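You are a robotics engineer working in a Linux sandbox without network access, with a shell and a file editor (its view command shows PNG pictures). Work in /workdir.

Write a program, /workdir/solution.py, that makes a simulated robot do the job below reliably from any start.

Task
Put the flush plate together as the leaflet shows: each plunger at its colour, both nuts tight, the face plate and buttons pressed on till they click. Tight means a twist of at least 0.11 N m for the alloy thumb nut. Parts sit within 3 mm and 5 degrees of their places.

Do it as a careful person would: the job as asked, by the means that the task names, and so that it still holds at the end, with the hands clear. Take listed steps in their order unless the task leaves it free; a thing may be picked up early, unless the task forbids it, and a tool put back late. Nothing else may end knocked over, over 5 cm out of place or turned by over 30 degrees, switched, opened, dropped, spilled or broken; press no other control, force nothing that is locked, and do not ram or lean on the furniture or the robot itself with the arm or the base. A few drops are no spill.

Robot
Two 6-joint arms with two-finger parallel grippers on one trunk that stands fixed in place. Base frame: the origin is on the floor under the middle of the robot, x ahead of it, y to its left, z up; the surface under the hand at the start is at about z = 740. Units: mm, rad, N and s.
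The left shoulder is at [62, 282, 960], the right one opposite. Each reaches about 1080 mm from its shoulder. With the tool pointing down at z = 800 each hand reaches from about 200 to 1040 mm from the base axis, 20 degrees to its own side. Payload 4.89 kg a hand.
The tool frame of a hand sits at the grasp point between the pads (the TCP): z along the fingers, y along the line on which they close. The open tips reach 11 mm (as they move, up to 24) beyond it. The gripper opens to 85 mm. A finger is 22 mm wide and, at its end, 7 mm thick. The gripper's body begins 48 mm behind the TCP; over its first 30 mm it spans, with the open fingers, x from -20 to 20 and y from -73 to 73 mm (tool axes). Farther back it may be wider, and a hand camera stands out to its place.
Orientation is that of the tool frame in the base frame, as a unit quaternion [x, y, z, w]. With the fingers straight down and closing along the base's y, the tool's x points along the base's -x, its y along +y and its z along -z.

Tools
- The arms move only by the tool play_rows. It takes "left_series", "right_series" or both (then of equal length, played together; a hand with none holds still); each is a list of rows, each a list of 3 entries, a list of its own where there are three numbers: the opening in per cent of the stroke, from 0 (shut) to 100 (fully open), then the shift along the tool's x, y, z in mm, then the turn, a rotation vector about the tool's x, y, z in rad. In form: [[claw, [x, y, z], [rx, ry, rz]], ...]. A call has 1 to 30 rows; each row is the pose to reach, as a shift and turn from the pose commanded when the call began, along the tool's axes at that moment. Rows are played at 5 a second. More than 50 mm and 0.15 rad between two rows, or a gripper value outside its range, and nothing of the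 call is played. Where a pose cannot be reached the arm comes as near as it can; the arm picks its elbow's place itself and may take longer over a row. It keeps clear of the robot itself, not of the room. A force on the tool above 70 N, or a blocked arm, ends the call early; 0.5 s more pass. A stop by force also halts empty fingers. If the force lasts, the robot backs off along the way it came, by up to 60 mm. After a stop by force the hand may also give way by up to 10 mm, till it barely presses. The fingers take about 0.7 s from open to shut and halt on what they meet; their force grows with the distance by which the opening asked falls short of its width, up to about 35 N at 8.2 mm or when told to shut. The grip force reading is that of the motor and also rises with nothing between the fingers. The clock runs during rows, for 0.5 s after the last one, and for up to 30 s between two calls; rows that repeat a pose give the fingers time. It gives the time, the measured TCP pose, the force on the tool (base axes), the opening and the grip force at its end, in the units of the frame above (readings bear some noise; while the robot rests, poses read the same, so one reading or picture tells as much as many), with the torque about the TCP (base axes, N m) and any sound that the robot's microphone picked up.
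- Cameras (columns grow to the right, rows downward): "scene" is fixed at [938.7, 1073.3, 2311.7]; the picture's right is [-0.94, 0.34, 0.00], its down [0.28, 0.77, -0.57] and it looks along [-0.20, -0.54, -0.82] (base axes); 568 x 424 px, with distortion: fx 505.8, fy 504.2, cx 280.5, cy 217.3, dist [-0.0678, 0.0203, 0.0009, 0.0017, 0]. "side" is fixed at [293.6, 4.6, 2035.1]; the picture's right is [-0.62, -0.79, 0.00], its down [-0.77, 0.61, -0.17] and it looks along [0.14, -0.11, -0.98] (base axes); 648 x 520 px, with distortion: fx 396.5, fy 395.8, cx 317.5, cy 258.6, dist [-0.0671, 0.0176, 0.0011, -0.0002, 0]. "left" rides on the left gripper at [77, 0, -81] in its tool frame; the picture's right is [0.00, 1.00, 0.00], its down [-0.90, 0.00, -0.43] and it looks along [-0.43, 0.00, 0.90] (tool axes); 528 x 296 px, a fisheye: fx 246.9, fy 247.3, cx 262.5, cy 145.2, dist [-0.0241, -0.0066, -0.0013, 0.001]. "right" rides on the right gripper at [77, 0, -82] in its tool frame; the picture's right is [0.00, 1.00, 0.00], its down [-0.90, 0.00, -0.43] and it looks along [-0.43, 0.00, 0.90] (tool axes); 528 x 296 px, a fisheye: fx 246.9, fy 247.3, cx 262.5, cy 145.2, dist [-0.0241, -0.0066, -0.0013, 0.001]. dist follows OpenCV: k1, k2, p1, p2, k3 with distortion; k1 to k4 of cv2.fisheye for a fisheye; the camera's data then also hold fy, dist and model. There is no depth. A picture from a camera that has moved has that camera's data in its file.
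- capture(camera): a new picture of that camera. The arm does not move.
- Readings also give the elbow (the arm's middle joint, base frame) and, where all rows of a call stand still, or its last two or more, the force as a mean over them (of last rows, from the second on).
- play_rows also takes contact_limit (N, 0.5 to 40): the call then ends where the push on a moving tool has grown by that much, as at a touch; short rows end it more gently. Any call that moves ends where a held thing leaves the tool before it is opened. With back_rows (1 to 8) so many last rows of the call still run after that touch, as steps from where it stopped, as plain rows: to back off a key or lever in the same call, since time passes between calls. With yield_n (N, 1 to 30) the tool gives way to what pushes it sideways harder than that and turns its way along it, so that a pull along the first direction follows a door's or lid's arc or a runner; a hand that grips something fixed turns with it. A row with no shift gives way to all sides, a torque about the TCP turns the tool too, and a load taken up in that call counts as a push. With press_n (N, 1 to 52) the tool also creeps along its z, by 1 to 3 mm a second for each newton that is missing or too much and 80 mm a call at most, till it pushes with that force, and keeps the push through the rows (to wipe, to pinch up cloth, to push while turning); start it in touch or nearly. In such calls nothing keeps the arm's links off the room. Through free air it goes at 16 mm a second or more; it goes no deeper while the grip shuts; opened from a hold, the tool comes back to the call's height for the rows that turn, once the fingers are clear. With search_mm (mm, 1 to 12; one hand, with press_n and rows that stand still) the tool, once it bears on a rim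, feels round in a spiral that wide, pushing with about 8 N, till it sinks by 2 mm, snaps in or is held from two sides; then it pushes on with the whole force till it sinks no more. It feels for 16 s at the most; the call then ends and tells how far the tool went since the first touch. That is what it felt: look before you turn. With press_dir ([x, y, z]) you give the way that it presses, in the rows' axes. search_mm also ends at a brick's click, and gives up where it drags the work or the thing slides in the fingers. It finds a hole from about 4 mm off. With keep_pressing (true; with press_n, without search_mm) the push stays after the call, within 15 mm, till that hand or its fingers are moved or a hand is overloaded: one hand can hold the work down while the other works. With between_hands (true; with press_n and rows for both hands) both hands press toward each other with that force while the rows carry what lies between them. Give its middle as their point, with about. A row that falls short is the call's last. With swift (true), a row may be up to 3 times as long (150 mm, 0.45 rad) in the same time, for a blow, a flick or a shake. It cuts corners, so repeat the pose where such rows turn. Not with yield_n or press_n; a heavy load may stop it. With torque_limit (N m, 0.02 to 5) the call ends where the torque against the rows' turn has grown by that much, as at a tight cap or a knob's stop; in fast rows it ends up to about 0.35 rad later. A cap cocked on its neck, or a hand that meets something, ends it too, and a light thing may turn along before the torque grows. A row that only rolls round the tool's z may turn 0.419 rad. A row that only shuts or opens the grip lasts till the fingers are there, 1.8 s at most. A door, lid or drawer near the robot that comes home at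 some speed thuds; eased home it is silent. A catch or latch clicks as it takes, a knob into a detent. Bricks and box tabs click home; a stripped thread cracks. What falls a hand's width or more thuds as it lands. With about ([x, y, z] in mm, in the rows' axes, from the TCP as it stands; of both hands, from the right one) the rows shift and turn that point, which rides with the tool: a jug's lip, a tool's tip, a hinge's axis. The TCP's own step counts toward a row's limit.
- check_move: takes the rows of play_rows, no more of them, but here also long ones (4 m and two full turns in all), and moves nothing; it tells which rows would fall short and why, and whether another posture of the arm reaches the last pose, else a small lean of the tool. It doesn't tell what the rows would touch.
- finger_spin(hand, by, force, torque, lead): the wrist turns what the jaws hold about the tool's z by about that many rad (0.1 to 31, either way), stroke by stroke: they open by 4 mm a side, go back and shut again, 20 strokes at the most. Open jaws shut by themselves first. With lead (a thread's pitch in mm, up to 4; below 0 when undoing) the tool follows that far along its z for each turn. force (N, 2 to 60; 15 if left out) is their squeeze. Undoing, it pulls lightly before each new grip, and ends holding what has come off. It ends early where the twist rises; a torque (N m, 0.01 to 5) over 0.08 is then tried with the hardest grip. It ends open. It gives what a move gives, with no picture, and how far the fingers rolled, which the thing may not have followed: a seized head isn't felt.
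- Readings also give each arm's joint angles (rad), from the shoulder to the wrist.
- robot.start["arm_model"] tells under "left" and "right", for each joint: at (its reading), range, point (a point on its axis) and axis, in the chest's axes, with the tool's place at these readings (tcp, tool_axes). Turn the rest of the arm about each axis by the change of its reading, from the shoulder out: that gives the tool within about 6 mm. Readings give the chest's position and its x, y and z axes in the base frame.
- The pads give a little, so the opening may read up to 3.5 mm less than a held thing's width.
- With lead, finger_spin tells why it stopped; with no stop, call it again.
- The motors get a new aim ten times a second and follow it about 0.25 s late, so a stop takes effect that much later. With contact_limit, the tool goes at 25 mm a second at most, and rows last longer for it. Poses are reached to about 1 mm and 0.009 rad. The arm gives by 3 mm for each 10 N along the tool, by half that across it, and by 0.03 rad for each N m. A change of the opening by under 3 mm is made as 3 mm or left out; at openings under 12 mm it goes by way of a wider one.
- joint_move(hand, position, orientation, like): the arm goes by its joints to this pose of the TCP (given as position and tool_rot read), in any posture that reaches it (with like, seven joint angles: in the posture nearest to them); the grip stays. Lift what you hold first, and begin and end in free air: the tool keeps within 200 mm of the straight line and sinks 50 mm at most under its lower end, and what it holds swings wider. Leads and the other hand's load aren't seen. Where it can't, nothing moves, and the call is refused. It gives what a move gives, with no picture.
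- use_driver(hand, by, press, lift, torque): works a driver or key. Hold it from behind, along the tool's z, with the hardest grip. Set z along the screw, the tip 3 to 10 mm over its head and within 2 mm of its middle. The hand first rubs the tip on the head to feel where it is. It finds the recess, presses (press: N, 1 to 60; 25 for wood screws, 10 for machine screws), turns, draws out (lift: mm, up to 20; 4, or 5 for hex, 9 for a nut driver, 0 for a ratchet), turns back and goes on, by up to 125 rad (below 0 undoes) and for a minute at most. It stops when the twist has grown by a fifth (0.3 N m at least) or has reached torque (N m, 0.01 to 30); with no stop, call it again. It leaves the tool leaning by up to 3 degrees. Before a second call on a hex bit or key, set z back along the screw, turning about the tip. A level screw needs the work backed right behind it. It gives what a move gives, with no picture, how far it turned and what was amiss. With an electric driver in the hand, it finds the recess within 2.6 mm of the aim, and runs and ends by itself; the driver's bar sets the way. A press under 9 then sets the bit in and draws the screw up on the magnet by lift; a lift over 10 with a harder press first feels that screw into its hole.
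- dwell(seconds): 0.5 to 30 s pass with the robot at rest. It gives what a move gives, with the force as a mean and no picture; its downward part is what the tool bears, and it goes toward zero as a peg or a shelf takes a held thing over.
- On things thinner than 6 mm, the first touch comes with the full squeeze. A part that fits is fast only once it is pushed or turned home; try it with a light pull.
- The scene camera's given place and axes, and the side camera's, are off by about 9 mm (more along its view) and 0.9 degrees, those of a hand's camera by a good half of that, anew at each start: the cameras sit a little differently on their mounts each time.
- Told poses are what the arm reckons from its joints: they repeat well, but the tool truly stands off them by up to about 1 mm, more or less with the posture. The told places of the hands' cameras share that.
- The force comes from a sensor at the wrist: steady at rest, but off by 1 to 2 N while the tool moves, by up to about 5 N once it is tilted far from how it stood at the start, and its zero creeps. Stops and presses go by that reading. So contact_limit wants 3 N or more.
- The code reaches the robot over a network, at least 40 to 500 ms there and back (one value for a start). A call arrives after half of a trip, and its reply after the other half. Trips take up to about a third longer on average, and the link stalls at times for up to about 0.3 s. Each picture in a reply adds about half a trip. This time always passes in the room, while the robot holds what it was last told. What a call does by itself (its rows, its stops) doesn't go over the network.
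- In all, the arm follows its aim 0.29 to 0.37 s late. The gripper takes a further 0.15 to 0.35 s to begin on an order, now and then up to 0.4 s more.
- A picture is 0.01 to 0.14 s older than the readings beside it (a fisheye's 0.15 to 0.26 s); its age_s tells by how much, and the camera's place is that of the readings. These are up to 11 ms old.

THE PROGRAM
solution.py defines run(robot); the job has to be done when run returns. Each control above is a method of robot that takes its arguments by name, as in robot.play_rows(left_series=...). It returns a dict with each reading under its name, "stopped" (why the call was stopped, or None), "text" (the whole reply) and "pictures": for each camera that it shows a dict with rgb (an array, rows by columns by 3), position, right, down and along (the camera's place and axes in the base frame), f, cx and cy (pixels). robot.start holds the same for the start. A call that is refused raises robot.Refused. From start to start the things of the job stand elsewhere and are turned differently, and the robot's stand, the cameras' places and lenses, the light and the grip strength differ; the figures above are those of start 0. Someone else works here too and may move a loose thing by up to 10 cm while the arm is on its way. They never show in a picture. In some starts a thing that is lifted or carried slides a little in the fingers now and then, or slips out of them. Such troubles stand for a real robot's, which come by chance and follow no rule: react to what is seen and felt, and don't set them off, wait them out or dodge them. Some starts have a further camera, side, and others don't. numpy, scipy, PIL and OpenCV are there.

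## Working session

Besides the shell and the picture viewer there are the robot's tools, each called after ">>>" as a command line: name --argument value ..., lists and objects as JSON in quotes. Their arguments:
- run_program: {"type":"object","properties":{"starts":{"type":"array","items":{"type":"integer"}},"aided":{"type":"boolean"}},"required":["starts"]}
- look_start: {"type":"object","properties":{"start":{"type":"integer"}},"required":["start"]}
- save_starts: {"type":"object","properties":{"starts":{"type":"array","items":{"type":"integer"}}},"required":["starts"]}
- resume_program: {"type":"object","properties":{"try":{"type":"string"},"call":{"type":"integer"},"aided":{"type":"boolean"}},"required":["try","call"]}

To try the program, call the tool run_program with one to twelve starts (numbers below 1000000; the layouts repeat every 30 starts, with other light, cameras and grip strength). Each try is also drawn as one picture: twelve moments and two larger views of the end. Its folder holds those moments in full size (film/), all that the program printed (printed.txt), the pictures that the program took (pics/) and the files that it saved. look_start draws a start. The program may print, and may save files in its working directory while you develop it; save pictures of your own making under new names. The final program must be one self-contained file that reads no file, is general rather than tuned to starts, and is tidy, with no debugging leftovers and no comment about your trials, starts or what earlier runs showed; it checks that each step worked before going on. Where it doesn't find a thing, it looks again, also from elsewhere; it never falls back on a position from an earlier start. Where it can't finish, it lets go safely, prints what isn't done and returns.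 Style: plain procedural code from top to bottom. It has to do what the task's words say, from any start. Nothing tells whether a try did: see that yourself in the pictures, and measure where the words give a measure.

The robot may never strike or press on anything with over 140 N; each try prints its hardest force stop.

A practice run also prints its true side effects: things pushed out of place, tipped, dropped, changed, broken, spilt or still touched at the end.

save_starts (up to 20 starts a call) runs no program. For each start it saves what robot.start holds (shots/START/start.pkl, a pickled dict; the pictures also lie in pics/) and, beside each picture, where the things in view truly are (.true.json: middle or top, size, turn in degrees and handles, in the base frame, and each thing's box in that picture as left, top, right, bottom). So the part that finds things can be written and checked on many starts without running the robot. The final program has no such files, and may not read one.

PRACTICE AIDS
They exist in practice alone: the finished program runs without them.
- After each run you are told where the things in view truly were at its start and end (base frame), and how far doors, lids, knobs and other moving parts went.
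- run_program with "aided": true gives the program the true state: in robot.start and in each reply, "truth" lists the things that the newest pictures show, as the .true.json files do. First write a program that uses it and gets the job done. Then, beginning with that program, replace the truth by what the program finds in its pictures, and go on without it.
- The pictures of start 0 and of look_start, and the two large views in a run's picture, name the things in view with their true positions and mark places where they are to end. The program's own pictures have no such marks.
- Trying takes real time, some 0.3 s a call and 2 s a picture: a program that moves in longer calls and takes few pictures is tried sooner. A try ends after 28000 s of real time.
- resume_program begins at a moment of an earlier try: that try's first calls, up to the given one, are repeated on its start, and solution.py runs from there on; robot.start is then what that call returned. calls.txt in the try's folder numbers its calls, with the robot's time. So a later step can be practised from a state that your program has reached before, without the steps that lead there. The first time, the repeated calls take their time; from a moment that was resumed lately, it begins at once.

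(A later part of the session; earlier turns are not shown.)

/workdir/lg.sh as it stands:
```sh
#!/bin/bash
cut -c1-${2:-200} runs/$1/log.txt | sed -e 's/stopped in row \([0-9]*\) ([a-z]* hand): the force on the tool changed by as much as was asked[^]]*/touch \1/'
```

>>> run_program --starts '[190,183,184,185,187,188,192,194,197,199,203,207]' --aided true

```text
start 190: the program ran to its end; ended at 1213 s after 476 calls; force stops 0; side effects: none; picture: runs/017_start190/film.png
truly, at the start (base frame, mm): mounting frame middle [756.0, 43.0, 767.0], turned 113.0 degrees; retaining bar middle [903.0, 430.0, 753.0], turned 155.0 degrees; return spring middle [678.0, 381.0, 762.0], turned 82.0 degrees; blue plunger middle [760.0, 481.0, 772.0], turned 115.0 degrees; return spring middle [633.0, 426.0, 753.0], turned 83.0 degrees; green plunger middle [744.0, 298.0, 772.0], turned 170.0 degrees; face plate middle [869.0, -300.0, 755.0], turned -91.0 degrees; alloy thumb nut middle [699.0, 483.0, 754.0], turned -37.0 degrees; large flush button middle [721.0, -209.0, 759.0], turned -95.0 degrees; alloy thumb nut middle [664.0, 243.0, 754.0], turned -35.0 degrees; small flush button middle [701.0, -370.0, 759.0], turned 5.0 degrees; flush plate parts board middle [809.0, 348.0, 755.0], turned -92.0 degrees; flush plate fittings board middle [819.0, -299.0, 744.0], turned -91.0 degrees
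truly, at the end (base frame, mm): mounting frame middle [756.0, 42.0, 767.0], turned 113.0 degrees; retaining bar middle [756.0, 42.0, 779.0], turned 113.0 degrees; return spring middle [774.0, 0.0, 757.0], turned 0.0 degrees; blue plunger middle [774.0, 0.0, 773.0], turned 33.0 degrees; return spring middle [739.0, 83.0, 757.0], turned 132.0 degrees; green plunger middle [738.0, 83.0, 773.0], turned 103.0 degrees; face plate middle [756.0, 42.0, 793.0], turned 113.0 degrees; alloy thumb nut middle [792.0, -43.0, 788.0], turned -134.0 degrees; large flush button middle [774.0, 0.0, 798.0], turned 139.0 degrees; alloy thumb nut middle [720.0, 127.0, 788.0], turned -9.0 degrees; small flush button middle [738.0, 83.0, 798.0], turned 119.0 degrees
clock 1213.3 calls 476 pictures 149 mounted 10 sd spring,DROP,lost bar,DROP,lost nut,sd nut,sd plate,travel,lost plate,DROP,lost plate,SEATED

start 183: the program ran to its end; ended at 1146 s after 438 calls; force stops 0; side effects: none; picture: runs/017_start183/film.png
truly, at the start (base frame, mm): mounting frame middle [656.0, -39.0, 767.0], turned 15.0 degrees; retaining bar middle [806.0, 285.0, 753.0], turned 6.0 degrees; return spring middle [535.0, 244.0, 753.0], turned 21.0 degrees; blue plunger middle [729.0, 451.0, 763.0], turned -48.0 degrees; return spring middle [609.0, 308.0, 762.0], turned -113.0 degrees; green plunger middle [657.0, 238.0, 772.0], turned -98.0 degrees; face plate middle [728.0, -364.0, 755.0], turned -97.0 degrees; alloy thumb nut middle [596.0, 449.0, 749.0], turned 178.0 degrees; large flush button middle [558.0, -224.0, 759.0], turned 74.0 degrees; alloy thumb nut middle [570.0, 161.0, 750.0], turned -32.0 degrees; small flush button middle [510.0, -453.0, 758.0], turned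 133.0 degrees; flush plate fittings board middle [678.0, -358.0, 744.0], turned -97.0 degrees; flush plate parts board middle [718.0, 303.0, 755.0], turned -90.0 degrees
truly, at the end (base frame, mm): mounting frame middle [657.0, -38.0, 767.0], turned 14.0 degrees; retaining bar middle [657.0, -38.0, 779.0], turned 14.0 degrees; return spring middle [613.0, -49.0, 757.0], turned 31.0 degrees; blue plunger middle [614.0, -49.0, 773.0], turned -48.0 degrees; return spring middle [700.0, -26.0, 757.0], turned 155.0 degrees; green plunger middle [701.0, -27.0, 773.0], turned -83.0 degrees; face plate middle [657.0, -38.0, 793.0], turned 14.0 degrees; alloy thumb nut middle [746.0, -15.0, 788.0], turned -102.0 degrees; large flush button middle [614.0, -49.0, 798.0], turned 57.0 degrees; alloy thumb nut middle [567.0, -60.0, 788.0], turned 175.0 degrees; small flush button middle [701.0, -27.0, 798.0], turned 25.0 degrees; flush plate fittings board middle [679.0, -358.0, 744.0], turned -97.0 degrees; flush plate parts board middle [718.0, 303.0, 755.0], turned -90.0 degrees
clock 1146.1 calls 438 pictures 129 mounted 10 DROP,lost spring,DROP,lost bar,sd nut,sd nut,DROP,lost nut,sd nut,sd nut,sd small

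start 184: the program ran to its end; ended at 2135 s after 766 calls; force stops 0; side effects: none; picture: runs/017_start184/film.png
truly, at the start (base frame, mm): mounting frame middle [712.0, -1.0, 767.0], turned 76.0 degrees; retaining bar middle [797.0, 372.0, 753.0], turned 110.0 degrees; return spring middle [491.0, 408.0, 753.0], turned 96.0 degrees; blue plunger middle [618.0, 340.0, 772.0], turned -13.0 degrees; return spring middle [435.0, 153.0, 753.0], turned -125.0 degrees; green plunger middle [660.0, 266.0, 772.0], turned 178.0 degrees; face plate middle [758.0, -343.0, 755.0], turned -177.0 degrees; alloy thumb nut middle [562.0, 361.0, 754.0], turned 116.0 degrees; large flush button middle [529.0, -291.0, 759.0], turned 161.0 degrees; alloy thumb nut middle [579.0, 158.0, 750.0], turned 20.0 degrees; small flush button middle [522.0, -448.0, 759.0], turned 53.0 degrees; flush plate parts board middle [668.0, 303.0, 755.0], turned -90.0 degrees; flush plate fittings board middle [667.0, -318.0, 744.0], turned -91.0 degrees
truly, at the end (base frame, mm): mounting frame middle [712.0, -2.0, 767.0], turned 76.0 degrees; retaining bar middle [712.0, -3.0, 779.0], turned 76.0 degrees; return spring middle [724.0, 41.0, 757.0], turned 91.0 degrees; blue plunger middle [701.0, -46.0, 773.0], turned -116.0 degrees; return spring middle [702.0, -46.0, 757.0], turned 148.0 degrees; green plunger middle [724.0, 41.0, 773.0], turned -143.0 degrees; face plate middle [712.0, -2.0, 793.0], turned 76.0 degrees; alloy thumb nut middle [690.0, -92.0, 788.0], turned -67.0 degrees; large flush button middle [701.0, -46.0, 798.0], turned 17.0 degrees; alloy thumb nut middle [735.0, 87.0, 788.0], turned 26.0 degrees; small flush button middle [703.0, -9.0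, 815.0], turned 146.0 degrees; flush plate fittings board middle [667.0, -318.0, 744.0], turned -91.0 degrees; flush plate parts board middle [668.0, 303.0, 755.0], turned -90.0 degrees
Not done: small button
clock 2135.1 calls 766 pictures 240 mounted 9 sd spring,DROP,lost spring,sd spring,DROP,lost green,sd green,sd green,DROP,lost bar,SEATED,sd nut,sd nut,travel,lost plate,DROP,lost plate,sd plate,FLIP,sd large,sd large,sd large,sd large,sd large,DROP,lost small,no plan,push

start 185: the program ran to its end; ended at 1301 s after 561 calls; force stops 0; side effects: none; picture: runs/017_start185/film.png
truly, at the start (base frame, mm): mounting frame middle [687.0, 50.0, 767.0], turned -2.0 degrees; retaining bar middle [818.0, 389.0, 753.0], turned 1.0 degrees; return spring middle [633.0, 374.0, 762.0], turned 16.0 degrees; blue plunger middle [704.0, 527.0, 772.0], turned 171.0 degrees; return spring middle [419.0, 298.0, 753.0], turned -131.0 degrees; green plunger middle [721.0, 331.0, 772.0], turned -141.0 degrees; face plate middle [747.0, -258.0, 755.0], turned -84.0 degrees; alloy thumb nut middle [627.0, 548.0, 750.0], turned -157.0 degrees; large flush button middle [569.0, -172.0, 759.0], turned -46.0 degrees; alloy thumb nut middle [516.0, 273.0, 745.0], turned -179.0 degrees; small flush button middle [571.0, -300.0, 759.0], turned -126.0 degrees; flush plate parts board middle [718.0, 403.0, 755.0], turned -90.0 degrees; flush plate fittings board middle [697.0, -263.0, 744.0], turned -84.0 degrees; flush plate leaflet middle [993.0, 90.0, 873.0], turned -90.0 degrees
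truly, at the end (base frame, mm): mounting frame middle [687.0, 50.0, 767.0], turned -2.0 degrees; retaining bar middle [687.0, 50.0, 779.0], turned -2.0 degrees; return spring middle [643.0, 52.0, 757.0], turned -2.0 degrees; blue plunger middle [642.0, 52.0, 773.0], turned 153.0 degrees; return spring middle [732.0, 48.0, 757.0], turned -135.0 degrees; green plunger middle [732.0, 48.0, 773.0], turned -143.0 degrees; face plate middle [687.0, 50.0, 793.0], turned -2.0 degrees; alloy thumb nut middle [779.0, 46.0, 788.0], turned 160.0 degrees; large flush button middle [642.0, 52.0, 798.0], turned -63.0 degrees; alloy thumb nut middle [595.0, 54.0, 788.0], turned 172.0 degrees; small flush button middle [709.0, 184.0, 750.0], turned -93.0 degrees; flush plate parts board middle [718.0, 403.0, 755.0], turned -90.0 degrees; flush plate fittings board middle [697.0, -263.0, 744.0], turned -84.0 degrees
Not done: small button
clock 1301.1 calls 561 pictures 160 mounted 9 DROP,lost bar,DROP,lost nut,sd nut,sd nut,FLIP,sd small,sd small,sd small,sd small,sd small,sd small,sd small,sd small,sd small,sd small,sd small,sd small

start 187: the program ran to its end; ended at 1234 s after 457 calls; force stops 0; side effects: none; picture: runs/017_start187/film.png
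truly, at the start (base frame, mm): mounting frame middle [700.0, 110.0, 767.0], turned 136.0 degrees; retaining bar middle [831.0, 409.0, 753.0], turned 2.0 degrees; return spring middle [595.0, 560.0, 762.0], turned 37.0 degrees; blue plunger middle [718.0, 602.0, 763.0], turned -96.0 degrees; return spring middle [572.0, 386.0, 762.0], turned 14.0 degrees; green plunger middle [680.0, 396.0, 772.0], turned 151.0 degrees; face plate middle [812.0, -238.0, 755.0], turned 171.0 degrees; alloy thumb nut middle [562.0, 495.0, 750.0], turned 62.0 degrees; large flush button middle [555.0, -123.0, 759.0], turned -126.0 degrees; alloy thumb nut middle [598.0, 331.0, 754.0], turned -32.0 degrees; small flush button middle [629.0, -310.0, 759.0], turned 122.0 degrees; flush plate fittings board middle [709.0, -212.0, 744.0], turned -84.0 degrees; flush plate parts board middle [718.0, 453.0, 755.0], turned -90.0 degrees
truly, at the end (base frame, mm): mounting frame middle [700.0, 111.0, 767.0], turned 135.0 degrees; retaining bar middle [700.0, 111.0, 779.0], turned -45.0 degrees; return spring middle [731.0, 79.0, 757.0], turned -36.0 degrees; blue plunger middle [733.0, 79.0, 773.0], turned -171.0 degrees; return spring middle [669.0, 143.0, 757.0], turned 130.0 degrees; green plunger middle [669.0, 142.0, 773.0], turned -46.0 degrees; face plate middle [700.0, 111.0, 793.0], turned 135.0 degrees; alloy thumb nut middle [635.0, 176.0, 788.0], turned 121.0 degrees; large flush button middle [733.0, 79.0, 798.0], turned 151.0 degrees; alloy thumb nut middle [765.0, 46.0, 788.0], turned -98.0 degrees; small flush button middle [669.0, 142.0, 798.0], turned 80.0 degrees; flush plate parts board middle [718.0, 453.0, 755.0], turned -90.0 degrees
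clock 1234.1 calls 457 pictures 132 mounted 10 DROP,lost spring,sd spring,sd spring,DROP,lost green,sd green,sd green,DROP,lost bar,sd nut,sd large,DROP,lost small,SEATED

start 188: the program ran to its end; ended at 945 s after 333 calls; force stops 0; side effects: none; picture: runs/017_start188/film.png
truly, at the start (base frame, mm): mounting frame middle [608.0, 142.0, 767.0], turned -14.0 degrees; retaining bar middle [688.0, 505.0, 753.0], turned 71.0 degrees; return spring middle [438.0, 306.0, 753.0], turned 118.0 degrees; blue plunger middle [574.0, 563.0, 772.0], turned 89.0 degrees; return spring middle [406.0, 563.0, 753.0], turned -18.0 degrees; green plunger middle [606.0, 367.0, 772.0], turned -91.0 degrees; face plate middle [659.0, -229.0, 755.0], turned 98.0 degrees; alloy thumb nut middle [498.0, 602.0, 745.0], turned -180.0 degrees; large flush button middle [421.0, -118.0, 755.0], turned 138.0 degrees; alloy thumb nut middle [540.0, 318.0, 754.0], turned 162.0 degrees; small flush button middle [458.0, -286.0, 756.0], turned -17.0 degrees; flush plate fittings board middle [606.0, -199.0, 744.0], turned -81.0 degrees; flush plate parts board middle [628.0, 442.0, 755.0], turned -91.0 degrees; flush plate leaflet middle [903.0, 155.0, 873.0], turned -90.0 degrees
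truly, at the end (base frame, mm): mounting frame middle [606.0, 143.0, 767.0], turned -15.0 degrees; retaining bar middle [606.0, 142.0, 779.0], turned -15.0 degrees; return spring middle [650.0, 131.0, 757.0], turned 103.0 degrees; blue plunger middle [563.0, 154.0, 773.0], turned 42.0 degrees; return spring middle [564.0, 154.0, 757.0], turned -78.0 degrees; green plunger middle [650.0, 131.0, 773.0], turned -123.0 degrees; face plate middle [606.0, 143.0, 793.0], turned -15.0 degrees; alloy thumb nut middle [695.0, 119.0, 788.0], turned -33.0 degrees; large flush button middle [563.0, 154.0, 798.0], turned -19.0 degrees; alloy thumb nut middle [517.0, 166.0, 788.0], turned 139.0 degrees; small flush button middle [650.0, 131.0, 798.0], turned 14.0 degrees; flush plate parts board middle [628.0, 442.0, 755.0], turned -91.0 degrees; flush plate fittings board middle [606.0, -199.0, 744.0], turned -81.0 degrees
clock 945.0 calls 333 pictures 99 mounted 10 DROP,lost bar,SEATED,DROP,lost nut,sd large,sd small

start 192: the program ran to its end; ended at 964 s after 349 calls; force stops 0; side effects: none; picture: runs/017_start192/film.png
truly, at the start (base frame, mm): mounting frame middle [613.0, 116.0, 767.0], turned 156.0 degrees; retaining bar middle [727.0, 427.0, 753.0], turned -41.0 degrees; return spring middle [455.0, 306.0, 757.0], turned -127.0 degrees; blue plunger middle [578.0, 475.0, 772.0], turned 170.0 degrees; return spring middle [361.0, 466.0, 753.0], turned -131.0 degrees; green plunger middle [582.0, 388.0, 772.0], turned -77.0 degrees; face plate middle [722.0, -320.0, 755.0], turned 176.0 degrees; alloy thumb nut middle [483.0, 508.0, 754.0], turned 26.0 degrees; large flush button middle [525.0, -213.0, 759.0], turned 173.0 degrees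; alloy thumb nut middle [537.0, 333.0, 754.0], turned 64.0 degrees; small flush button middle [478.0, -371.0, 756.0], turned 137.0 degrees; flush plate fittings board middle [603.0, -253.0, 744.0], turned -103.0 degrees; flush plate parts board middle [618.0, 403.0, 755.0], turned -90.0 degrees
truly, at the end (base frame, mm): mounting frame middle [613.0, 117.0, 767.0], turned 155.0 degrees; retaining bar middle [613.0, 117.0, 779.0], turned -25.0 degrees; return spring middle [654.0, 98.0, 757.0], turned -94.0 degrees; blue plunger middle [654.0, 99.0, 773.0], turned 129.0 degrees; return spring middle [572.0, 137.0, 757.0], turned 53.0 degrees; green plunger middle [572.0, 136.0, 773.0], turned -118.0 degrees; face plate middle [613.0, 117.0, 793.0], turned 155.0 degrees; alloy thumb nut middle [529.0, 156.0, 788.0], turned -163.0 degrees; large flush button middle [654.0, 99.0, 798.0], turned 88.0 degrees; alloy thumb nut middle [696.0, 78.0, 788.0], turned 23.0 degrees; small flush button middle [572.0, 136.0, 798.0], turned -33.0 degrees; flush plate parts board middle [618.0, 403.0, 755.0], turned -90.0 degrees; flush plate fittings board middle [603.0, -253.0, 744.0], turned -103.0 degrees
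clock 964.2 calls 349 pictures 101 mounted 10 sd spring,sd spring,DROP,lost nut,sd nut,sd small

start 194: the program ran to its end; ended at 1408 s after 516 calls; force stops 0; side effects: none; picture: runs/017_start194/film.png
truly, at the start (base frame, mm): mounting frame middle [613.0, 25.0, 767.0], turned 95.0 degrees; retaining bar middle [642.0, 489.0, 753.0], turned -8.0 degrees; return spring middle [461.0, 229.0, 753.0], turned -74.0 degrees; blue plunger middle [650.0, 406.0, 772.0], turned 140.0 degrees; return spring middle [498.0, 381.0, 753.0], turned -95.0 degrees; green plunger middle [626.0, 344.0, 772.0], turned 104.0 degrees; face plate middle [721.0, -303.0, 755.0], turned 93.0 degrees; alloy thumb nut middle [422.0, 381.0, 745.0], turned -103.0 degrees; large flush button middle [526.0, -231.0, 759.0], turned 83.0 degrees; alloy thumb nut middle [554.0, 237.0, 754.0], turned -75.0 degrees; small flush button middle [538.0, -368.0, 759.0], turned -30.0 degrees; flush plate parts board middle [675.0, 370.0, 755.0], turned -90.0 degrees; flush plate fittings board middle [668.0, -273.0, 744.0], turned -90.0 degrees; flush plate leaflet middle [943.0, 40.0, 873.0], turned -90.0 degrees
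truly, at the end (base frame, mm): mounting frame middle [613.0, 24.0, 767.0], turned 95.0 degrees; retaining bar middle [612.0, 24.0, 779.0], turned -85.0 degrees; return spring middle [617.0, -20.0, 757.0], turned 103.0 degrees; blue plunger middle [617.0, -20.0, 773.0], turned 39.0 degrees; return spring middle [609.0, 70.0, 757.0], turned -107.0 degrees; green plunger middle [609.0, 69.0, 773.0], turned 35.0 degrees; face plate middle [613.0, 24.0, 793.0], turned 95.0 degrees; alloy thumb nut middle [605.0, 116.0, 788.0], turned 144.0 degrees; large flush button middle [617.0, -20.0, 798.0], turned 118.0 degrees; alloy thumb nut middle [621.0, -67.0, 788.0], turned -172.0 degrees; small flush button middle [609.0, 69.0, 798.0], turned 83.0 degrees; flush plate parts board middle [675.0, 370.0, 755.0], turned -90.0 degrees; flush plate fittings board middle [668.0, -273.0, 744.0], turned -90.0 degrees
clock 1407.5 calls 516 pictures 170 mounted 10 DROP,lost spring,sd spring,pick,sd spring,DROP,lost green,SEATED,DROP,lost bar,SEATED,DROP,lost plate,fix_frame,sd plate

start 197: the program ran to its end; ended at 1385 s after 556 calls; force stops 0; side effects: none; picture: runs/017_start197/film.png
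truly, at the start (base frame, mm): mounting frame middle [662.0, -134.0, 767.0], turned -168.0 degrees; retaining bar middle [769.0, 246.0, 753.0], turned 113.0 degrees; return spring middle [583.0, 296.0, 762.0], turned -146.0 degrees; blue plunger middle [665.0, 361.0, 772.0], turned 15.0 degrees; return spring middle [555.0, 402.0, 757.0], turned -139.0 degrees; green plunger middle [604.0, 237.0, 772.0], turned 60.0 degrees; face plate middle [661.0, -417.0, 755.0], turned -96.0 degrees; alloy thumb nut middle [476.0, 283.0, 745.0], turned 20.0 degrees; large flush button middle [527.0, -310.0, 759.0], turned -32.0 degrees; alloy thumb nut middle [457.0, 126.0, 745.0], turned -56.0 degrees; small flush button middle [502.0, -486.0, 759.0], turned 0.0 degrees; flush plate fittings board middle [611.0, -412.0, 744.0], turned -96.0 degrees; flush plate parts board middle [668.0, 253.0, 755.0], turned -90.0 degrees; flush plate leaflet middle [943.0, -60.0, 873.0], turned -90.0 degrees
truly, at the end (base frame, mm): mounting frame middle [664.0, -147.0, 767.0], turned -169.0 degrees; retaining bar middle [664.0, -148.0, 779.0], turned -169.0 degrees; return spring middle [620.0, -156.0, 757.0], turned 111.0 degrees; blue plunger middle [708.0, -138.0, 773.0], turned 21.0 degrees; return spring middle [708.0, -139.0, 757.0], turned 19.0 degrees; green plunger middle [620.0, -156.0, 773.0], turned 71.0 degrees; face plate middle [664.0, -147.0, 793.0], turned -169.0 degrees; alloy thumb nut middle [574.0, -165.0, 788.0], turned 18.0 degrees; large flush button middle [708.0, -138.0, 798.0], turned -36.0 degrees; alloy thumb nut middle [754.0, -129.0, 788.0], turned 65.0 degrees; small flush button middle [620.0, -156.0, 798.0], turned 26.0 degrees; flush plate fittings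 board middle [611.0, -412.0, 744.0], turned -96.0 degrees; flush plate parts board middle [668.0, 253.0, 755.0], turned -90.0 degrees
clock 1385.0 calls 556 pictures 175 mounted 10 DROP,lost spring,sd spring,sd spring,sd spring,DROP,lost bar,sd bar,travel,lost bar,pick,no plan,NO PUSH,fix_frame,DROP,lost nut,DROP,lost plate,SEATED

start 199: the program ran to its end; ended at 1089 s after 465 calls; force stops 0; side effects: none; picture: runs/017_start199/film.png
truly, at the start (base frame, mm): mounting frame middle [696.0, 1.0, 767.0], turned -95.0 degrees; retaining bar middle [814.0, 315.0, 753.0], turned 0.0 degrees; return spring middle [501.0, 377.0, 757.0], turned 171.0 degrees; blue plunger middle [726.0, 493.0, 763.0], turned 92.0 degrees; return spring middle [398.0, 303.0, 753.0], turned 65.0 degrees; green plunger middle [604.0, 321.0, 772.0], turned 55.0 degrees; face plate middle [701.0, -300.0, 755.0], turned 178.0 degrees; alloy thumb nut middle [525.0, 486.0, 750.0], turned -179.0 degrees; large flush button middle [525.0, -160.0, 759.0], turned 63.0 degrees; alloy thumb nut middle [552.0, 264.0, 754.0], turned -20.0 degrees; small flush button middle [503.0, -376.0, 758.0], turned 108.0 degrees; flush plate fittings board middle [652.0, -281.0, 744.0], turned -87.0 degrees; flush plate parts board middle [662.0, 336.0, 755.0], turned -92.0 degrees; flush plate leaflet middle [935.0, 62.0, 873.0], turned -90.0 degrees
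truly, at the end (base frame, mm): mounting frame middle [695.0, 1.0, 767.0], turned -96.0 degrees; retaining bar middle [696.0, 0.0, 779.0], turned -96.0 degrees; return spring middle [691.0, -44.0, 757.0], turned 57.0 degrees; blue plunger middle [700.0, 45.0, 773.0], turned -15.0 degrees; return spring middle [700.0, 45.0, 757.0], turned -30.0 degrees; green plunger middle [691.0, -44.0, 773.0], turned -40.0 degrees; face plate middle [701.0, -300.0, 755.0], turned 178.0 degrees; alloy thumb nut middle [565.0, 436.0, 754.0], turned 68.0 degrees; large flush button middle [525.0, -160.0, 759.0], turned 63.0 degrees; alloy thumb nut middle [705.0, 92.0, 788.0], turned -136.0 degrees; small flush button middle [503.0, -376.0, 758.0], turned 108.0 degrees; flush plate parts board middle [662.0, 336.0, 755.0], turned -92.0 degrees; flush plate fittings board middle [652.0, -281.0, 744.0], turned -87.0 degrees
Not done: nut, plate, large button, small button
clock 1088.8 calls 465 pictures 142 mounted 6 sd spring,sd spring,DROP,lost bar,sd nut,sd nut,sd nut,sd nut,lost nut,pick,sd nut,sd nut,sd nut,sd nut,sd nut,sd nut,sd nut

start 203: the program ran to its end; ended at 1591 s after 700 calls; force stops 0; side effects: none; picture: runs/017_start203/film.png
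truly, at the start (base frame, mm): mounting frame middle [746.0, 30.0, 767.0], turned 83.0 degrees; retaining bar middle [856.0, 305.0, 753.0], turned 170.0 degrees; return spring middle [634.0, 225.0, 762.0], turned -22.0 degrees; blue plunger middle [719.0, 426.0, 772.0], turned -52.0 degrees; return spring middle [629.0, 427.0, 762.0], turned -105.0 degrees; green plunger middle [639.0, 263.0, 763.0], turned 44.0 degrees; face plate middle [858.0, -294.0, 755.0], turned -169.0 degrees; alloy thumb nut middle [619.0, 486.0, 754.0], turned -36.0 degrees; large flush button middle [600.0, -192.0, 759.0], turned 172.0 degrees; alloy thumb nut middle [508.0, 228.0, 745.0], turned -54.0 degrees; small flush button middle [634.0, -358.0, 759.0], turned 98.0 degrees; flush plate fittings board middle [716.0, -251.0, 744.0], turned -89.0 degrees; flush plate parts board middle [718.0, 353.0, 755.0], turned -90.0 degrees
truly, at the end (base frame, mm): mounting frame middle [746.0, 30.0, 767.0], turned 83.0 degrees; retaining bar middle [747.0, 29.0, 779.0], turned 83.0 degrees; return spring middle [752.0, 75.0, 757.0], turned -67.0 degrees; blue plunger middle [741.0, -15.0, 773.0], turned 112.0 degrees; return spring middle [741.0, -15.0, 757.0], turned 144.0 degrees; green plunger middle [752.0, 74.0, 773.0], turned -164.0 degrees; face plate middle [746.0, 30.0, 793.0], turned 83.0 degrees; alloy thumb nut middle [758.0, 121.0, 788.0], turned 128.0 degrees; large flush button middle [741.0, -15.0, 798.0], turned -119.0 degrees; alloy thumb nut middle [735.0, -62.0, 788.0], turned -167.0 degrees; small flush button middle [752.0, 74.0, 798.0], turned -179.0 degrees; flush plate parts board middle [718.0, 353.0, 755.0], turned -90.0 degrees; flush plate fittings board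 middle [716.0, -251.0, 744.0], turned -89.0 degrees
clock 1591.5 calls 700 pictures 206 mounted 10 DROP,lost spring,SEATED,sd blue,DROP,lost blue,sd blue,sd blue,sd green,sd green,DROP,lost nut,DROP,lost plate,sd plate,FLIP,sd large,sd large,sd large,sd large,sd large,sd large,DROP,lost large

start 207: the program ran to its end; ended at 1848 s after 912 calls; force stops 0; side effects: none; picture: runs/017_start207/film.png
truly, at the start (base frame, mm): mounting frame middle [701.0, -68.0, 767.0], turned -140.0 degrees; retaining bar middle [824.0, 292.0, 753.0], turned 78.0 degrees; return spring middle [536.0, 183.0, 753.0], turned 92.0 degrees; blue plunger middle [717.0, 362.0, 772.0], turned -174.0 degrees; return spring middle [596.0, 107.0, 753.0], turned -138.0 degrees; green plunger middle [694.0, 241.0, 772.0], turned 123.0 degrees; face plate middle [724.0, -412.0, 755.0], turned -99.0 degrees; alloy thumb nut middle [601.0, 365.0, 754.0], turned -82.0 degrees; large flush button middle [595.0, -286.0, 759.0], turned 158.0 degrees; alloy thumb nut middle [621.0, 171.0, 754.0], turned 126.0 degrees; small flush button middle [505.0, -414.0, 755.0], turned -103.0 degrees; flush plate fittings board middle [675.0, -404.0, 744.0], turned -99.0 degrees; flush plate parts board middle [717.0, 260.0, 755.0], turned -91.0 degrees
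truly, at the end (base frame, mm): mounting frame middle [699.0, -62.0, 767.0], turned -142.0 degrees; retaining bar middle [699.0, -63.0, 779.0], turned 38.0 degrees; return spring middle [664.0, -91.0, 757.0], turned 122.0 degrees; return spring middle [756.0, -21.0, 758.0], turned -59.0 degrees; green plunger middle [663.0, -90.0, 773.0], turned 162.0 degrees; face plate middle [699.0, -62.0, 793.0], turned -142.0 degrees; alloy thumb nut middle [771.0, -5.0, 788.0], turned -79.0 degrees; large flush button middle [734.0, -35.0, 793.0], turned -164.0 degrees; alloy thumb nut middle [627.0, -119.0, 788.0], turned 112.0 degrees; small flush button middle [505.0, -414.0, 755.0], turned -103.0 degrees; flush plate fittings board middle [675.0, -404.0, 744.0], turned -99.0 degrees; flush plate parts board middle [717.0, 260.0, 755.0], turned -91.0 degrees
Not done: large button, small button
clock 1848.4 calls 912 pictures 302 mounted 8 DROP,lost spring,SEATED,sd spring,pick,sd blue,sd blue,sd blue,DROP,lost bar,sd bar,sd bar,sd bar,sd bar,sd bar,fix_frame,sd nut,DROP,lost plate,no plan,push,sd plate,press,lost large
```

```bash
cd /workdir; cat > sh.sh <<'E'
#!/bin/bash
# sh.sh RUN 'from regex' N [cols]
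./lg.sh $1 ${4:-210} | grep -v "^.\{13\} \{7,\}[a-z]" | grep -v "~ play_rows \['touch\|< set_down\|> set_down\|> insert\|> pick" | awk "/$2/{p=1} p" | head -$3 | sed -e 's/  */ /g' -e 's/ F \[.*\] w / w /' -e 's/ turn \[[^]]*\] w / w /'
E
chmod +x sh.sh; ./sh.sh 017_start207 'mount ..spring' 75
```

```text
 67.6 c45 > mount ('spring', array([-45., 0., 17.]))
 90.5 c51 < inspect spring [595.4 106.4 753. ] tilt 0.0 yaw 0.0 {'spring': 0.59, 'nut': 0.47, 'holder': 0.4} [est-true [-0.6 -0.6 -0. ] tilt 0 yaw -138] 
 90.5 c51 < best_plan 1 price 0.38 lean -0 end 0 width 26.4 take 45 direct True 
 97.5 c54 < lower gap 0.3 off [0.21, -0.39] w 45.2 
 100.3 c56 < pick True w 26.4 support 0.62 shift [-0.25, -0.28, -0.09] turn [-0.0, 0.0, -0.0] 
 106.7 c60 INJECTED DROP spring offset [0. 0. 4.] [([536.0, 183.0, 753.0], 90, array([ -37., -298., 13.])), ([754.0, -25.0, 758.0], 90, array([-69., 2., 18.]))]
 106.7 c60 < lose spring 
 108.4 c61 < insert False 
 108.4 c61 > came_to_its_seat 
 117.3 c64 < lower gap 0.5 off [0.04, 0.23] w 0.0 
 118.5 c65 < came_to_its_seat True 
 118.5 c65 < mount True 
 118.5 c65 > mount ('spring', array([45., 0., 17.]))
 118.5 c65 > came_to_its_seat 
 126.3 c67 < lower gap -6.0 off [0.25, 0.76] w 0.0 
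 127.5 c68 < came_to_its_seat False 
 127.5 c68 > survey None
 152.8 c85 < fix_frame True support 0.67 shift [-1.31, -0.24, 0.0] turn [0.0, 0.0, -0.33] [700.8 -67.5 740. ] tilt 0.0 yaw -140.1 [est-true [-0.2 0.5 0. ] tilt 0 yaw -140] 
 152.8 c85 < take_stock leaflet [ 900. -308. 116.] cpu 18
 180.6 c92 < inspect spring [535.5 182.6 753.2] tilt 89.0 yaw -0.0 {'spring': 0.45, 'nut': 0.49, 'holder': 0.33} [est-true [-0.5 -0.4 0.2] tilt 90 yaw 92] 
 180.6 c92 < best_plan 1 price 1.89 lean 45 end -44 width 26.4 take 45 direct None 
 191.1 c95 < lower gap -0.0 off [0.03, 0.35] w 45.2 
 194.2 c97 < pick True w 26.4 support 0.45 shift [0.5, -0.33, 0.4] turn [-0.0, -0.0, 0.0] 
 201.9 c99 < lower gap 1.1 off [0.42, -0.05] w 26.4 
 212.3 c107 < inspect spring [521.5 184. 753. ] tilt 0.0 yaw -0.0 {'spring': 0.57, 'nut': 0.48, 'holder': 0.38} [est-true [-0.5 -1. -0. ] tilt 180 yaw 68] 
 212.3 c107 < best_plan 1 price 0.01 lean -0 end -0 width 26.4 take 45 direct True 
 220.9 c110 < lower gap -0.1 off [0.97, 0.09] w 45.2 
 224.4 c112 < pick True w 26.7 support 0.51 shift [-0.04, 0.24, 0.02] turn [-0.0, 0.0, 0.0] 
 227.6 c114 < seen_in_hand True support 0.67 shift [0.44, -0.06, 0.43] turn [-0.0, -1.22, -0.0] [est-true [-1.2 -1.1 -0. ] tilt 179 yaw 123] v0114_insert.pkl 
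 227.6 c114 < fix_frame True support 0.72 shift [1.18, -0.32, 0.0] turn [0.0, 0.0, 0.36] [699.7 -68. 740. ] tilt 0.0 yaw -139.7 [est-true [-1.3 0. 0. ] tilt 0 yaw -140] 
 231.8 c115 < lower gap -0.1 off [0.61, -0.93] w 26.7 
 231.8 c115 < insert True 
 234.5 c117 < mount True cpu 25
 234.5 c117 > mount ('blue plunger', array([-45., 0., 33.]))
 242.4 c123 < inspect blue plunger [716.5 361.4 771.5] tilt 0.0 yaw -0.0 {'blue plunger': 0.6} [est-true [-0.5 -0.6 -0.5] tilt 0 yaw -174] 
 242.4 c123 < best_plan 1 price 0.03 lean 0 end 0 width 14.0 take 40 direct True 
 251.0 c126 < lower gap -0.2 off [-0.2, 0.44] w 39.7 
 255.4 c129 < pick False w 40.0 support 0.57 shift [0.08, -0.41, -0.06] turn [-0.0, -0.0, -0.0] 
 262.4 c135 < inspect blue plunger [703.1 348.6 763.7] tilt 76.4 yaw -27.7 {'blue plunger': 0.17} [est-true [63.1 -6.4 0.7] tilt 111 yaw 17] 
 262.4 c135 > survey None
 286.9 c152 < fix_frame True support 0.67 shift [-1.33, 0.36, 0.0] turn [0.0, 0.0, -0.25] [701. -67.4 740. ] tilt 0.0 yaw -140.0 [est-true [-0. 0.6 0. ] tilt 0 yaw -140] 
 286.9 c152 < take_stock leaflet [ 900. -308. 116.] cpu 15
 312.5 c159 < inspect blue plunger [639.2 354.6 764. ] tilt 111.8 yaw -38.1 {'blue plunger': 0.44} [est-true [-0.8 -0.4 1. ] tilt 111 yaw 17] 
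 312.5 c159 < best_plan 1 price 3.66 lean 5 end 5 width 12.0 take 38 direct None 
 322.0 c163 < lower gap 0.1 off [-0.0, -0.41] w 38.3 
 324.7 c165 < pick True w 11.9 support 0.53 shift [0.15, -0.64, -0.03] turn [-0.0, 0.0, -0.0] 
 330.5 c167 < lower gap 0.4 off [0.16, 1.12] w 11.9 
 340.0 c175 < inspect blue plunger [637.9 305. 763.5] tilt 110.6 yaw 48.4 {'blue plunger': 0.44} [est-true [-1.1 -1. 0.5] tilt 110 yaw 96] 
 340.0 c175 < best_plan 1 price 2.65 lean -15 end 28 width 14.0 take 40 direct None 
 348.0 c178 < lower gap 0.5 off [0.34, 0.06] w 40.0 
 351.0 c180 < pick True w 13.6 support 0.55 shift [0.16, -0.25, -0.02] turn [0.0, -0.0, -0.0] 
 357.6 c182 < lower gap 0.4 off [0.72, 0.32] w 13.6 
 367.5 c190 < inspect blue plunger [636.9 288.6 763.5] tilt 63.8 yaw -13.3 {'blue plunger': 0.49} [est-true [-0.1 -0.4 0.5] tilt 65 yaw -96] 
 367.5 c190 < best_plan 1 price 1.24 lean 35 end -28 width 14.0 take 40 direct None 
 376.6 c193 < lower gap 0.1 off [0.23, 0.38] w 40.3 
 379.6 c195 < pick True w 13.6 support 0.45 shift [-0.39, -0.36, 0.08] turn [-0.0, -0.0, 0.0] 
 387.5 c198 < lower gap -0.4 off [0.12, 0.08] w 13.6 
 397.8 c206 < inspect blue plunger [622.3 273.7 772. ] tilt 0.0 yaw -0.0 {'blue plunger': 0.57} [est-true [-0.7 -1.3 -0. ] tilt 0 yaw 48] 
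 397.8 c206 < best_plan 1 price 0.01 lean 0 end 0 width 14.0 take 40 direct True 
 406.0 c209 < lower gap 0.1 off [0.31, 0.24] w 40.0 
 408.9 c211 < pick True w 13.9 support 0.53 shift [0.01, -0.02, -0.08] turn [-0.0, 0.0, -0.0] 
 411.6 c213 < seen_in_hand True support 0.39 shift [0.36, 0.01, 0.1] turn [-0.0, -1.29, -0.0] [est-true [-1.7 -0.5 -0.6] tilt 1 yaw 87] v0213_insert.pkl 
 411.6 c213 < fix_frame True support 0.81 shift [1.25, 0.22, 0.0] turn [0.0, 0.0, 0.18] [700.2 -68.4 740. ] tilt 0.0 yaw -139.8 [est-true [-0.8 -0.4 0. ] tilt 0 yaw -140] 
 415.6 c214 < lower gap 0.5 off [0.42, 0.03] w 13.9 
 415.6 c214 < insert True 
 418.5 c216 < mount True cpu 32
 418.5 c216 > mount ('green plunger', array([45., 0., 33.]))
 426.1 c222 < inspect green plunger [693.4 239.8 772. ] tilt 0.0 yaw 0.0 {'green plunger': 0.55} [est-true [-0.6 -1.2 0. ] tilt 0 yaw 123] 
 426.1 c222 < best_plan 1 price 0.02 lean 0 end 0 width 14.0 take 40 direct True 
 434.5 c225 < lower gap -0.1 off [0.21, 0.09] w 40.3 
 437.4 c227 < pick True w 13.6 support 0.53 shift [-0.27, -0.22, -0.09] turn [-0.0, -0.0, -0.0] 
 440.3 c229 < seen_in_hand True support 0.44 shift [0.39, -0.02, -0.1] turn [0.0, -1.14, 0.0] [est-true [-0.6 -0.9 0.7] tilt 1 yaw 163] v0229_insert.pkl 
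 440.3 c229 < fix_frame True support 0.76 shift [-0.15, -0.19, 0.0] turn [0.0, 0.0, 0.04] [700.2 -68.1 740. ] tilt 0.0 yaw -139.8 [est-true [-0.8 -0.1 0. ] tilt 0 yaw -140] 
 444.0 c230 < lower gap -0.4 off [-0.16, 0.55] w 13.6 
 444.0 c230 < insert True 
```

```bash
cd /workdir; ./sh.sh 017_start207 'mount ..bar' 400 170 | grep -v "fix_frame True\|seen_in_hand True" | head -46; echo; ./sh.sh 017_start207 'mount ..large' 400 170 | grep -v "fix_frame True\|seen_in_hand True" | head -24
```

```text
 446.6 c232 > mount ('bar', array([ 0., 0., 39.]))
 453.9 c238 < inspect bar [823.1 290.7 753.6] tilt 0.0 yaw 78.6 {'bar': 0.77} [est-true [-0.9 -1.3 0.6] tilt 0 yaw 78] 
 453.9 c238 < best_plan 1 price 0.41 lean 0 end -0 width 32.0 take 50 direct True 
 460.6 c242 < lower gap 0.3 off [0.49, 0.1] w 50.5 
 464.1 c244 < pick True w 31.9 support 0.88 shift [0.17, 0.03, -0.09] turn [-0.0, -0.0, -0.03] 
 470.5 c248 INJECTED DROP bar offset [ 4. 11. 37.] [([685.0, -36.0, 748.0], 180, array([ -9., -34., 8.]))]
 470.5 c248 < lose bar 
 472.1 c249 < insert False 
 472.1 c249 > came_to_its_seat 
 482.0 c252 < lower gap -7.0 off [0.5, 0.02] w 0.0 
 483.2 c253 < came_to_its_seat False 
 483.2 c253 > survey None
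 506.6 c270 < take_stock leaflet [ 900. -308. 116.] cpu 16
 533.3 c277 < inspect bar [683.5 -36.4 748.9] tilt 0.0 yaw -145.2 {'bar': 0.76} [est-true [-1.5 -0.4 0.9] tilt 180 yaw 34] 
 533.3 c277 < best_plan 1 price 0.48 lean 0 end -0 width 32.0 take 39.0 direct True 
 539.0 c280 < lower gap 0.2 off [0.13, -0.14] w 39.7 
 540.5 c281 < way_out [0. 2. 0.] 
 542.8 c283 < pick True w 31.9 support 0.90 shift [0.06, 0.56, -0.08] turn [-0.0, -0.0, -0.09] 
 546.7 c286 < lower gap 19.2 off [0.47, -0.34] w 31.9 
 550.3 c289 < lower gap 19.6 off [0.22, -0.41] w 31.9 
 553.9 c292 < lower gap 19.4 off [-0.56, -0.31] w 31.9 
 557.4 c295 < lower gap 18.9 off [0.26, -0.24] w 31.9 
 561.0 c298 < lower gap 19.6 off [-0.37, 0.09] w 31.9 
 564.6 c301 < lower gap 19.2 off [0.42, -0.23] w 31.9 
 568.2 c304 < lower gap 19.0 off [-0.28, 0.05] w 31.9 
 571.6 c307 < lower gap 21.3 off [1.02, -0.05] w 31.9 
 575.1 c310 < lower gap 19.0 off [-0.11, -0.39] w 31.9 
 578.6 c313 < lower gap 19.3 off [-0.28, -0.35] w 31.9 
 582.1 c316 < lower gap 19.5 off [0.81, -0.22] w 31.9 
 585.3 c319 < lower gap 21.6 off [-0.06, -0.24] w 31.9 
 588.5 c322 < lower gap 20.7 off [-0.9, -0.07] w 31.9 
 589.7 c323 < insert False 
 595.9 c325 < lower gap 0.6 off [-0.21, -0.56] w 31.9 
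 604.6 c333 < inspect bar [607.3 22. 744.3] tilt 0.0 yaw -139.5 {'bar': 0.7} [est-true [-1.7 -1. 0.3] tilt 180 yaw 40] 
 604.6 c333 < best_plan 1 price 0.34 lean 0 end -0 width 32.0 take 50 direct True 
 610.2 c336 < lower gap 0.1 off [-0.35, -0.13] w 49.9 
 614.0 c338 < pick True w 31.9 support 0.80 shift [-0.45, 0.26, 0.05] turn [-0.0, 0.0, -0.04] 
 618.4 c341 < lower gap 19.3 off [0.13, -0.28] w 31.9 
 621.9 c344 < lower gap 18.9 off [-0.34, -0.45] w 31.9 
 625.5 c347 < lower gap 19.1 off [0.23, -0.49] w 31.9 
 629.0 c350 < lower gap 19.5 off [0.12, -0.3] w 31.9 
 632.5 c353 < lower gap 19.6 off [-0.03, -0.07] w 31.9 
 636.0 c356 < lower gap 19.1 off [0.67, 0.03] w 31.9 
 639.6 c359 < lower gap 19.0 off [-0.19, -0.21] w 31.9 
 643.3 c362 < lower gap 19.1 off [0.24, -0.33] w 31.9 
 646.6 c365 < lower gap 21.3 off [-0.35, -1.15] w 31.9 

 1538.7 c750 > mount ('large button', array([-45., 0., 58.]))
 1546.2 c756 < inspect small button [ 504.8 -413.6 754.7] tilt 19.8 yaw 2.2 {'large button': 0.2, 'small button': 0.58} [est-true [-0.2 0.4 -0.3] tilt 15 yaw -103] 
 1546.2 c756 > survey None
 1574.9 c774 < take_stock leaflet [ 900. -308. 116.] cpu 10
 1593.0 c780 < inspect large button [ 595.1 -285.5 758.5] tilt 0.0 yaw -0.0 {'large button': 0.61, 'small button': 0.25} [est-true [ 0.1 0.5 -0.5] tilt 0 yaw 158] 
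 1593.0 c780 < best_plan 1 price 0.00 lean -0 end -0 width 58.0 take 74 direct True 
 1599.5 c783 < lower gap 0.3 off [0.61, -0.35] w 74.5 
 1603.0 c785 < pick True w 58.0 support 0.66 shift [-0.32, -0.01, 0.29] turn [0.0, -0.0, 0.0] 
 1609.1 c788 < lower gap -2.1 off [0.5, -0.03] w 58.0 
 1609.1 c788 < insert True 
 1612.1 c790 > press_home 
 1615.8 c793 ~ play_rows ['heard: snap', 'touch 15] {'contact_l
 1619.4 c793 < lower gap -4.8 off [0.98, 0.05] w 0.0 
 1620.6 c794 < press_home False 
 1620.6 c794 < lose large button 
 1620.6 c794 > came_to_its_seat 
 1628.2 c796 < lower gap -4.7 off [0.58, -0.55] w 0.0 
 1629.3 c797 < came_to_its_seat False 
 1629.3 c797 > survey None
 1657.5 c815 < take_stock leaflet [ 900. -308. 116.] cpu 10
 1675.8 c821 < inspect small button [ 504.9 -413.8 754.5] tilt 19.7 yaw 2.1 {'large button': 0.23, 'small button': 0.56} [est-true [-0.1 0.2 -0.5] tilt 15 yaw -103] 
 1675.8 c821 > survey None
 1705.1 c839 < take_stock leaflet [ 900. -308. 116.] cpu 8
 1721.7 c845 < inspect small button [ 504.7 -413.7 754.8] tilt 19.7 yaw 0.1 {'large button': 0.22, 'small button': 0.59} [est-true [-0.3 0.3 -0.2] tilt 15 yaw -103] 
```

```bash
cd /workdir && ./sh.sh 017_start199 'mount ..nut., array..92' 400 200 | grep -v "fix_frame True" | head -64
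```

```text
 675.2 c264 > mount ('nut', array([92. , 0. , 48.5]))
 683.7 c270 < inspect nut [526.1 486.1 749.4] tilt 90.7 yaw 1.9 {'spring': 0.28, 'nut': 0.54, 'holder': 0.28} [est-true [ 1.1 0.1 -0.6] tilt 90 yaw -179] 
 683.7 c270 < best_plan 1 price 3.77 lean 56 end -7 width 19.6 take 35 direct None 
 697.1 c274 < lower gap 0.3 off [0.53, 0.14] w 34.8 
 700.0 c276 < pick True w 20.0 support 0.55 shift [0.01, -0.32, 0.19] turn [0.0, -0.0, 0.0] 
 707.4 c278 < lower gap 0.4 off [-0.5, 0.33] w 20.0 
 718.1 c286 < inspect nut [560.7 437.3 754.7] tilt 180.0 yaw -179.8 {'spring': 0.21, 'nut': 0.68, 'holder': 0.19} [est-true [0.7 0.3 0.7] tilt 180 yaw -35] 
 718.1 c286 < best_plan 1 price 4.50 lean 0 end 0 width 19.6 take 35 direct None 
 727.8 c289 < lower gap 0.1 off [-0.26, -0.38] w 35.7 
 730.7 c291 < pick True w 18.8 support 0.57 shift [0.31, 0.06, 0.02] turn [-0.0, -0.0, -0.0] 
 736.9 c293 < lower gap -0.1 off [0.51, 0.26] w 18.8 
 747.4 c301 < inspect nut [565.4 435.8 754.2] tilt 180.0 yaw 179.9 {'spring': 0.22, 'nut': 0.71, 'holder': 0.22} [est-true [ 0.4 -0.2 0.2] tilt 180 yaw 31] 
 747.4 c301 < best_plan 1 price 4.50 lean 0 end 0 width 19.6 take 35 direct None 
 757.5 c304 < lower gap 0.4 off [0.52, 0.06] w 35.1 
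 760.5 c306 < pick True w 19.1 support 0.60 shift [-0.31, -0.07, -0.05] turn [0.0, 0.0, 0.0] 
 766.6 c308 < lower gap -0.2 off [1.08, 0.25] w 19.1 
 777.0 c316 < inspect nut [566.2 435.9 754.6] tilt 180.0 yaw -180.0 {'spring': 0.22, 'nut': 0.67, 'holder': 0.23} [est-true [ 0.2 -0.1 0.6] tilt 180 yaw 104] 
 777.0 c316 < best_plan 1 price 4.50 lean 0 end 0 width 19.6 take 35 direct None 
 786.4 c319 < lower gap 0.0 off [-0.18, -0.05] w 35.1 
 789.5 c321 < pick True w 19.1 support 0.57 shift [-0.25, 0.15, -0.05] turn [-0.0, -0.0, 0.0] 
 795.5 c323 < lower gap -0.2 off [0.41, 0.42] w 19.1 
 805.9 c331 < inspect nut [565.1 435.4 754.4] tilt 180.0 yaw -179.7 {'spring': 0.22, 'nut': 0.7, 'holder': 0.23} [est-true [ 0.1 -0.6 0.4] tilt 180 yaw 174] 
 805.9 c331 < best_plan 1 price 4.50 lean 0 end 0 width 19.6 take 35 direct None 
 815.2 c334 < lower gap -0.0 off [0.46, 0.66] w 35.1 
 816.8 c336 ~ play_rows ['stopped in row 3 (left hand): the held thing left the tool; the commanded pose is now the measured one'] {}
 818.5 c336 < lose nut 
 820.2 c337 < pick False w 29.9 support 0.55 shift [0.01, 0.18, -0.04] turn [0.0, 0.0, 0.0] 
 820.2 c337 > came_to_its_seat 
 832.0 c340 < lower gap -3.3 off [0.19, 0.21] w 0.0 
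 833.3 c341 < came_to_its_seat False 
 833.3 c341 > survey None
 859.2 c358 < take_stock leaflet [ 840. -152. 288.] cpu 13
 882.8 c365 < inspect nut [560.8 435.9 754.5] tilt 180.0 yaw 180.0 {'spring': 0.21, 'nut': 0.71, 'holder': 0.21} [est-true [-0.2 -0.1 0.5] tilt 180 yaw 178] 
 882.8 c365 < best_plan 1 price 4.50 lean 0 end 0 width 19.6 take 35 direct None 
 893.6 c368 < lower gap 0.1 off [0.34, 0.07] w 34.8 
 896.7 c370 < pick True w 19.1 support 0.56 shift [0.08, 0.15, -0.04] turn [-0.0, -0.0, 0.0] 
 902.9 c372 < lower gap -0.2 off [0.79, 0.1] w 19.1 
 913.4 c380 < inspect nut [565.8 435.4 754.4] tilt 180.0 yaw -180.0 {'spring': 0.22, 'nut': 0.72, 'holder': 0.23} [est-true [-0.2 -0.6 0.4] tilt 180 yaw 109] 
 913.4 c380 < best_plan 1 price 4.50 lean 0 end 0 width 19.6 take 35 direct None 
 924.1 c383 < lower gap 0.5 off [-0.09, -0.16] w 35.1 
 927.2 c385 < pick True w 19.7 support 0.57 shift [-0.06, 0.2, -0.07] turn [-0.0, -0.0, 0.0] 
 933.4 c387 < lower gap -0.5 off [0.57, 0.13] w 19.7 
 943.8 c395 < inspect nut [565.5 435.6 754.1] tilt 180.0 yaw 179.9 {'spring': 0.21, 'nut': 0.7, 'holder': 0.21} [est-true [ 0.5 -0.4 0.1] tilt 180 yaw 40] 
 943.8 c395 < best_plan 1 price 4.50 lean 0 end 0 width 19.6 take 35 direct None 
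 955.1 c398 < lower gap -0.4 off [0.53, 0.63] w 34.8 
 958.0 c400 < pick True w 19.7 support 0.57 shift [-0.15, 0.03, -0.09] turn [0.0, -0.0, 0.0] 
 964.2 c402 < lower gap -0.8 off [0.17, 0.12] w 19.7 
 974.7 c410 < inspect nut [565.2 435.6 754.6] tilt 180.0 yaw 180.0 {'spring': 0.22, 'nut': 0.7, 'holder': 0.24} [est-true [ 0.2 -0.4 0.6] tilt 180 yaw -28] 
 974.7 c410 < best_plan 1 price 4.50 lean 0 end 0 width 19.6 take 35 direct None 
 986.0 c413 < lower gap 0.1 off [-0.06, -0.02] w 35.7 
 988.9 c415 < pick True w 20.0 support 0.59 shift [0.18, 0.37, -0.05] turn [-0.0, 0.0, 0.0] 
 994.9 c417 < lower gap -0.1 off [0.4, 0.28] w 20.0 
 1005.7 c425 < inspect nut [565.3 435.7 754.4] tilt 180.0 yaw -180.0 {'spring': 0.21, 'nut': 0.7, 'holder': 0.21} [est-true [ 0.3 -0.3 0.4] tilt 180 yaw -96] 
 1005.7 c425 < best_plan 1 price 4.50 lean 0 end 0 width 19.6 take 35 direct None 
 1015.1 c428 < lower gap 0.1 off [0.54, 0.16] w 34.8 
 1018.3 c430 < pick True w 20.0 support 0.55 shift [0.01, 0.29, -0.06] turn [0.0, 0.0, 0.0] 
 1024.3 c432 < lower gap -0.6 off [0.83, 0.02] w 20.0 
 1034.7 c440 < inspect nut [565.9 435.6 754.5] tilt 180.0 yaw -180.0 {'spring': 0.22, 'nut': 0.71, 'holder': 0.23} [est-true [-0.1 -0.4 0.5] tilt 180 yaw -164] 
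 1034.7 c440 < best_plan 1 price 4.50 lean 0 end 0 width 19.6 take 35 direct None 
 1043.5 c443 < lower gap 0.2 off [0.1, -0.29] w 34.8 
 1046.6 c445 < pick True w 20.0 support 0.54 shift [0.16, 0.32, -0.06] turn [-0.0, 0.0, 0.0] 
 1052.7 c447 < lower gap -0.7 off [0.72, 0.14] w 19.1 
 1063.0 c455 < inspect nut [565.4 435.8 754.6] tilt 180.0 yaw -180.0 {'spring': 0.21, 'nut': 0.71, 'holder': 0.22} [est-true [ 0.4 -0.2 0.6] tilt 180 yaw 145] 
 1063.0 c455 < best_plan 1 price 4.50 lean 0 end 0 width 19.6 take 35 direct None 
```

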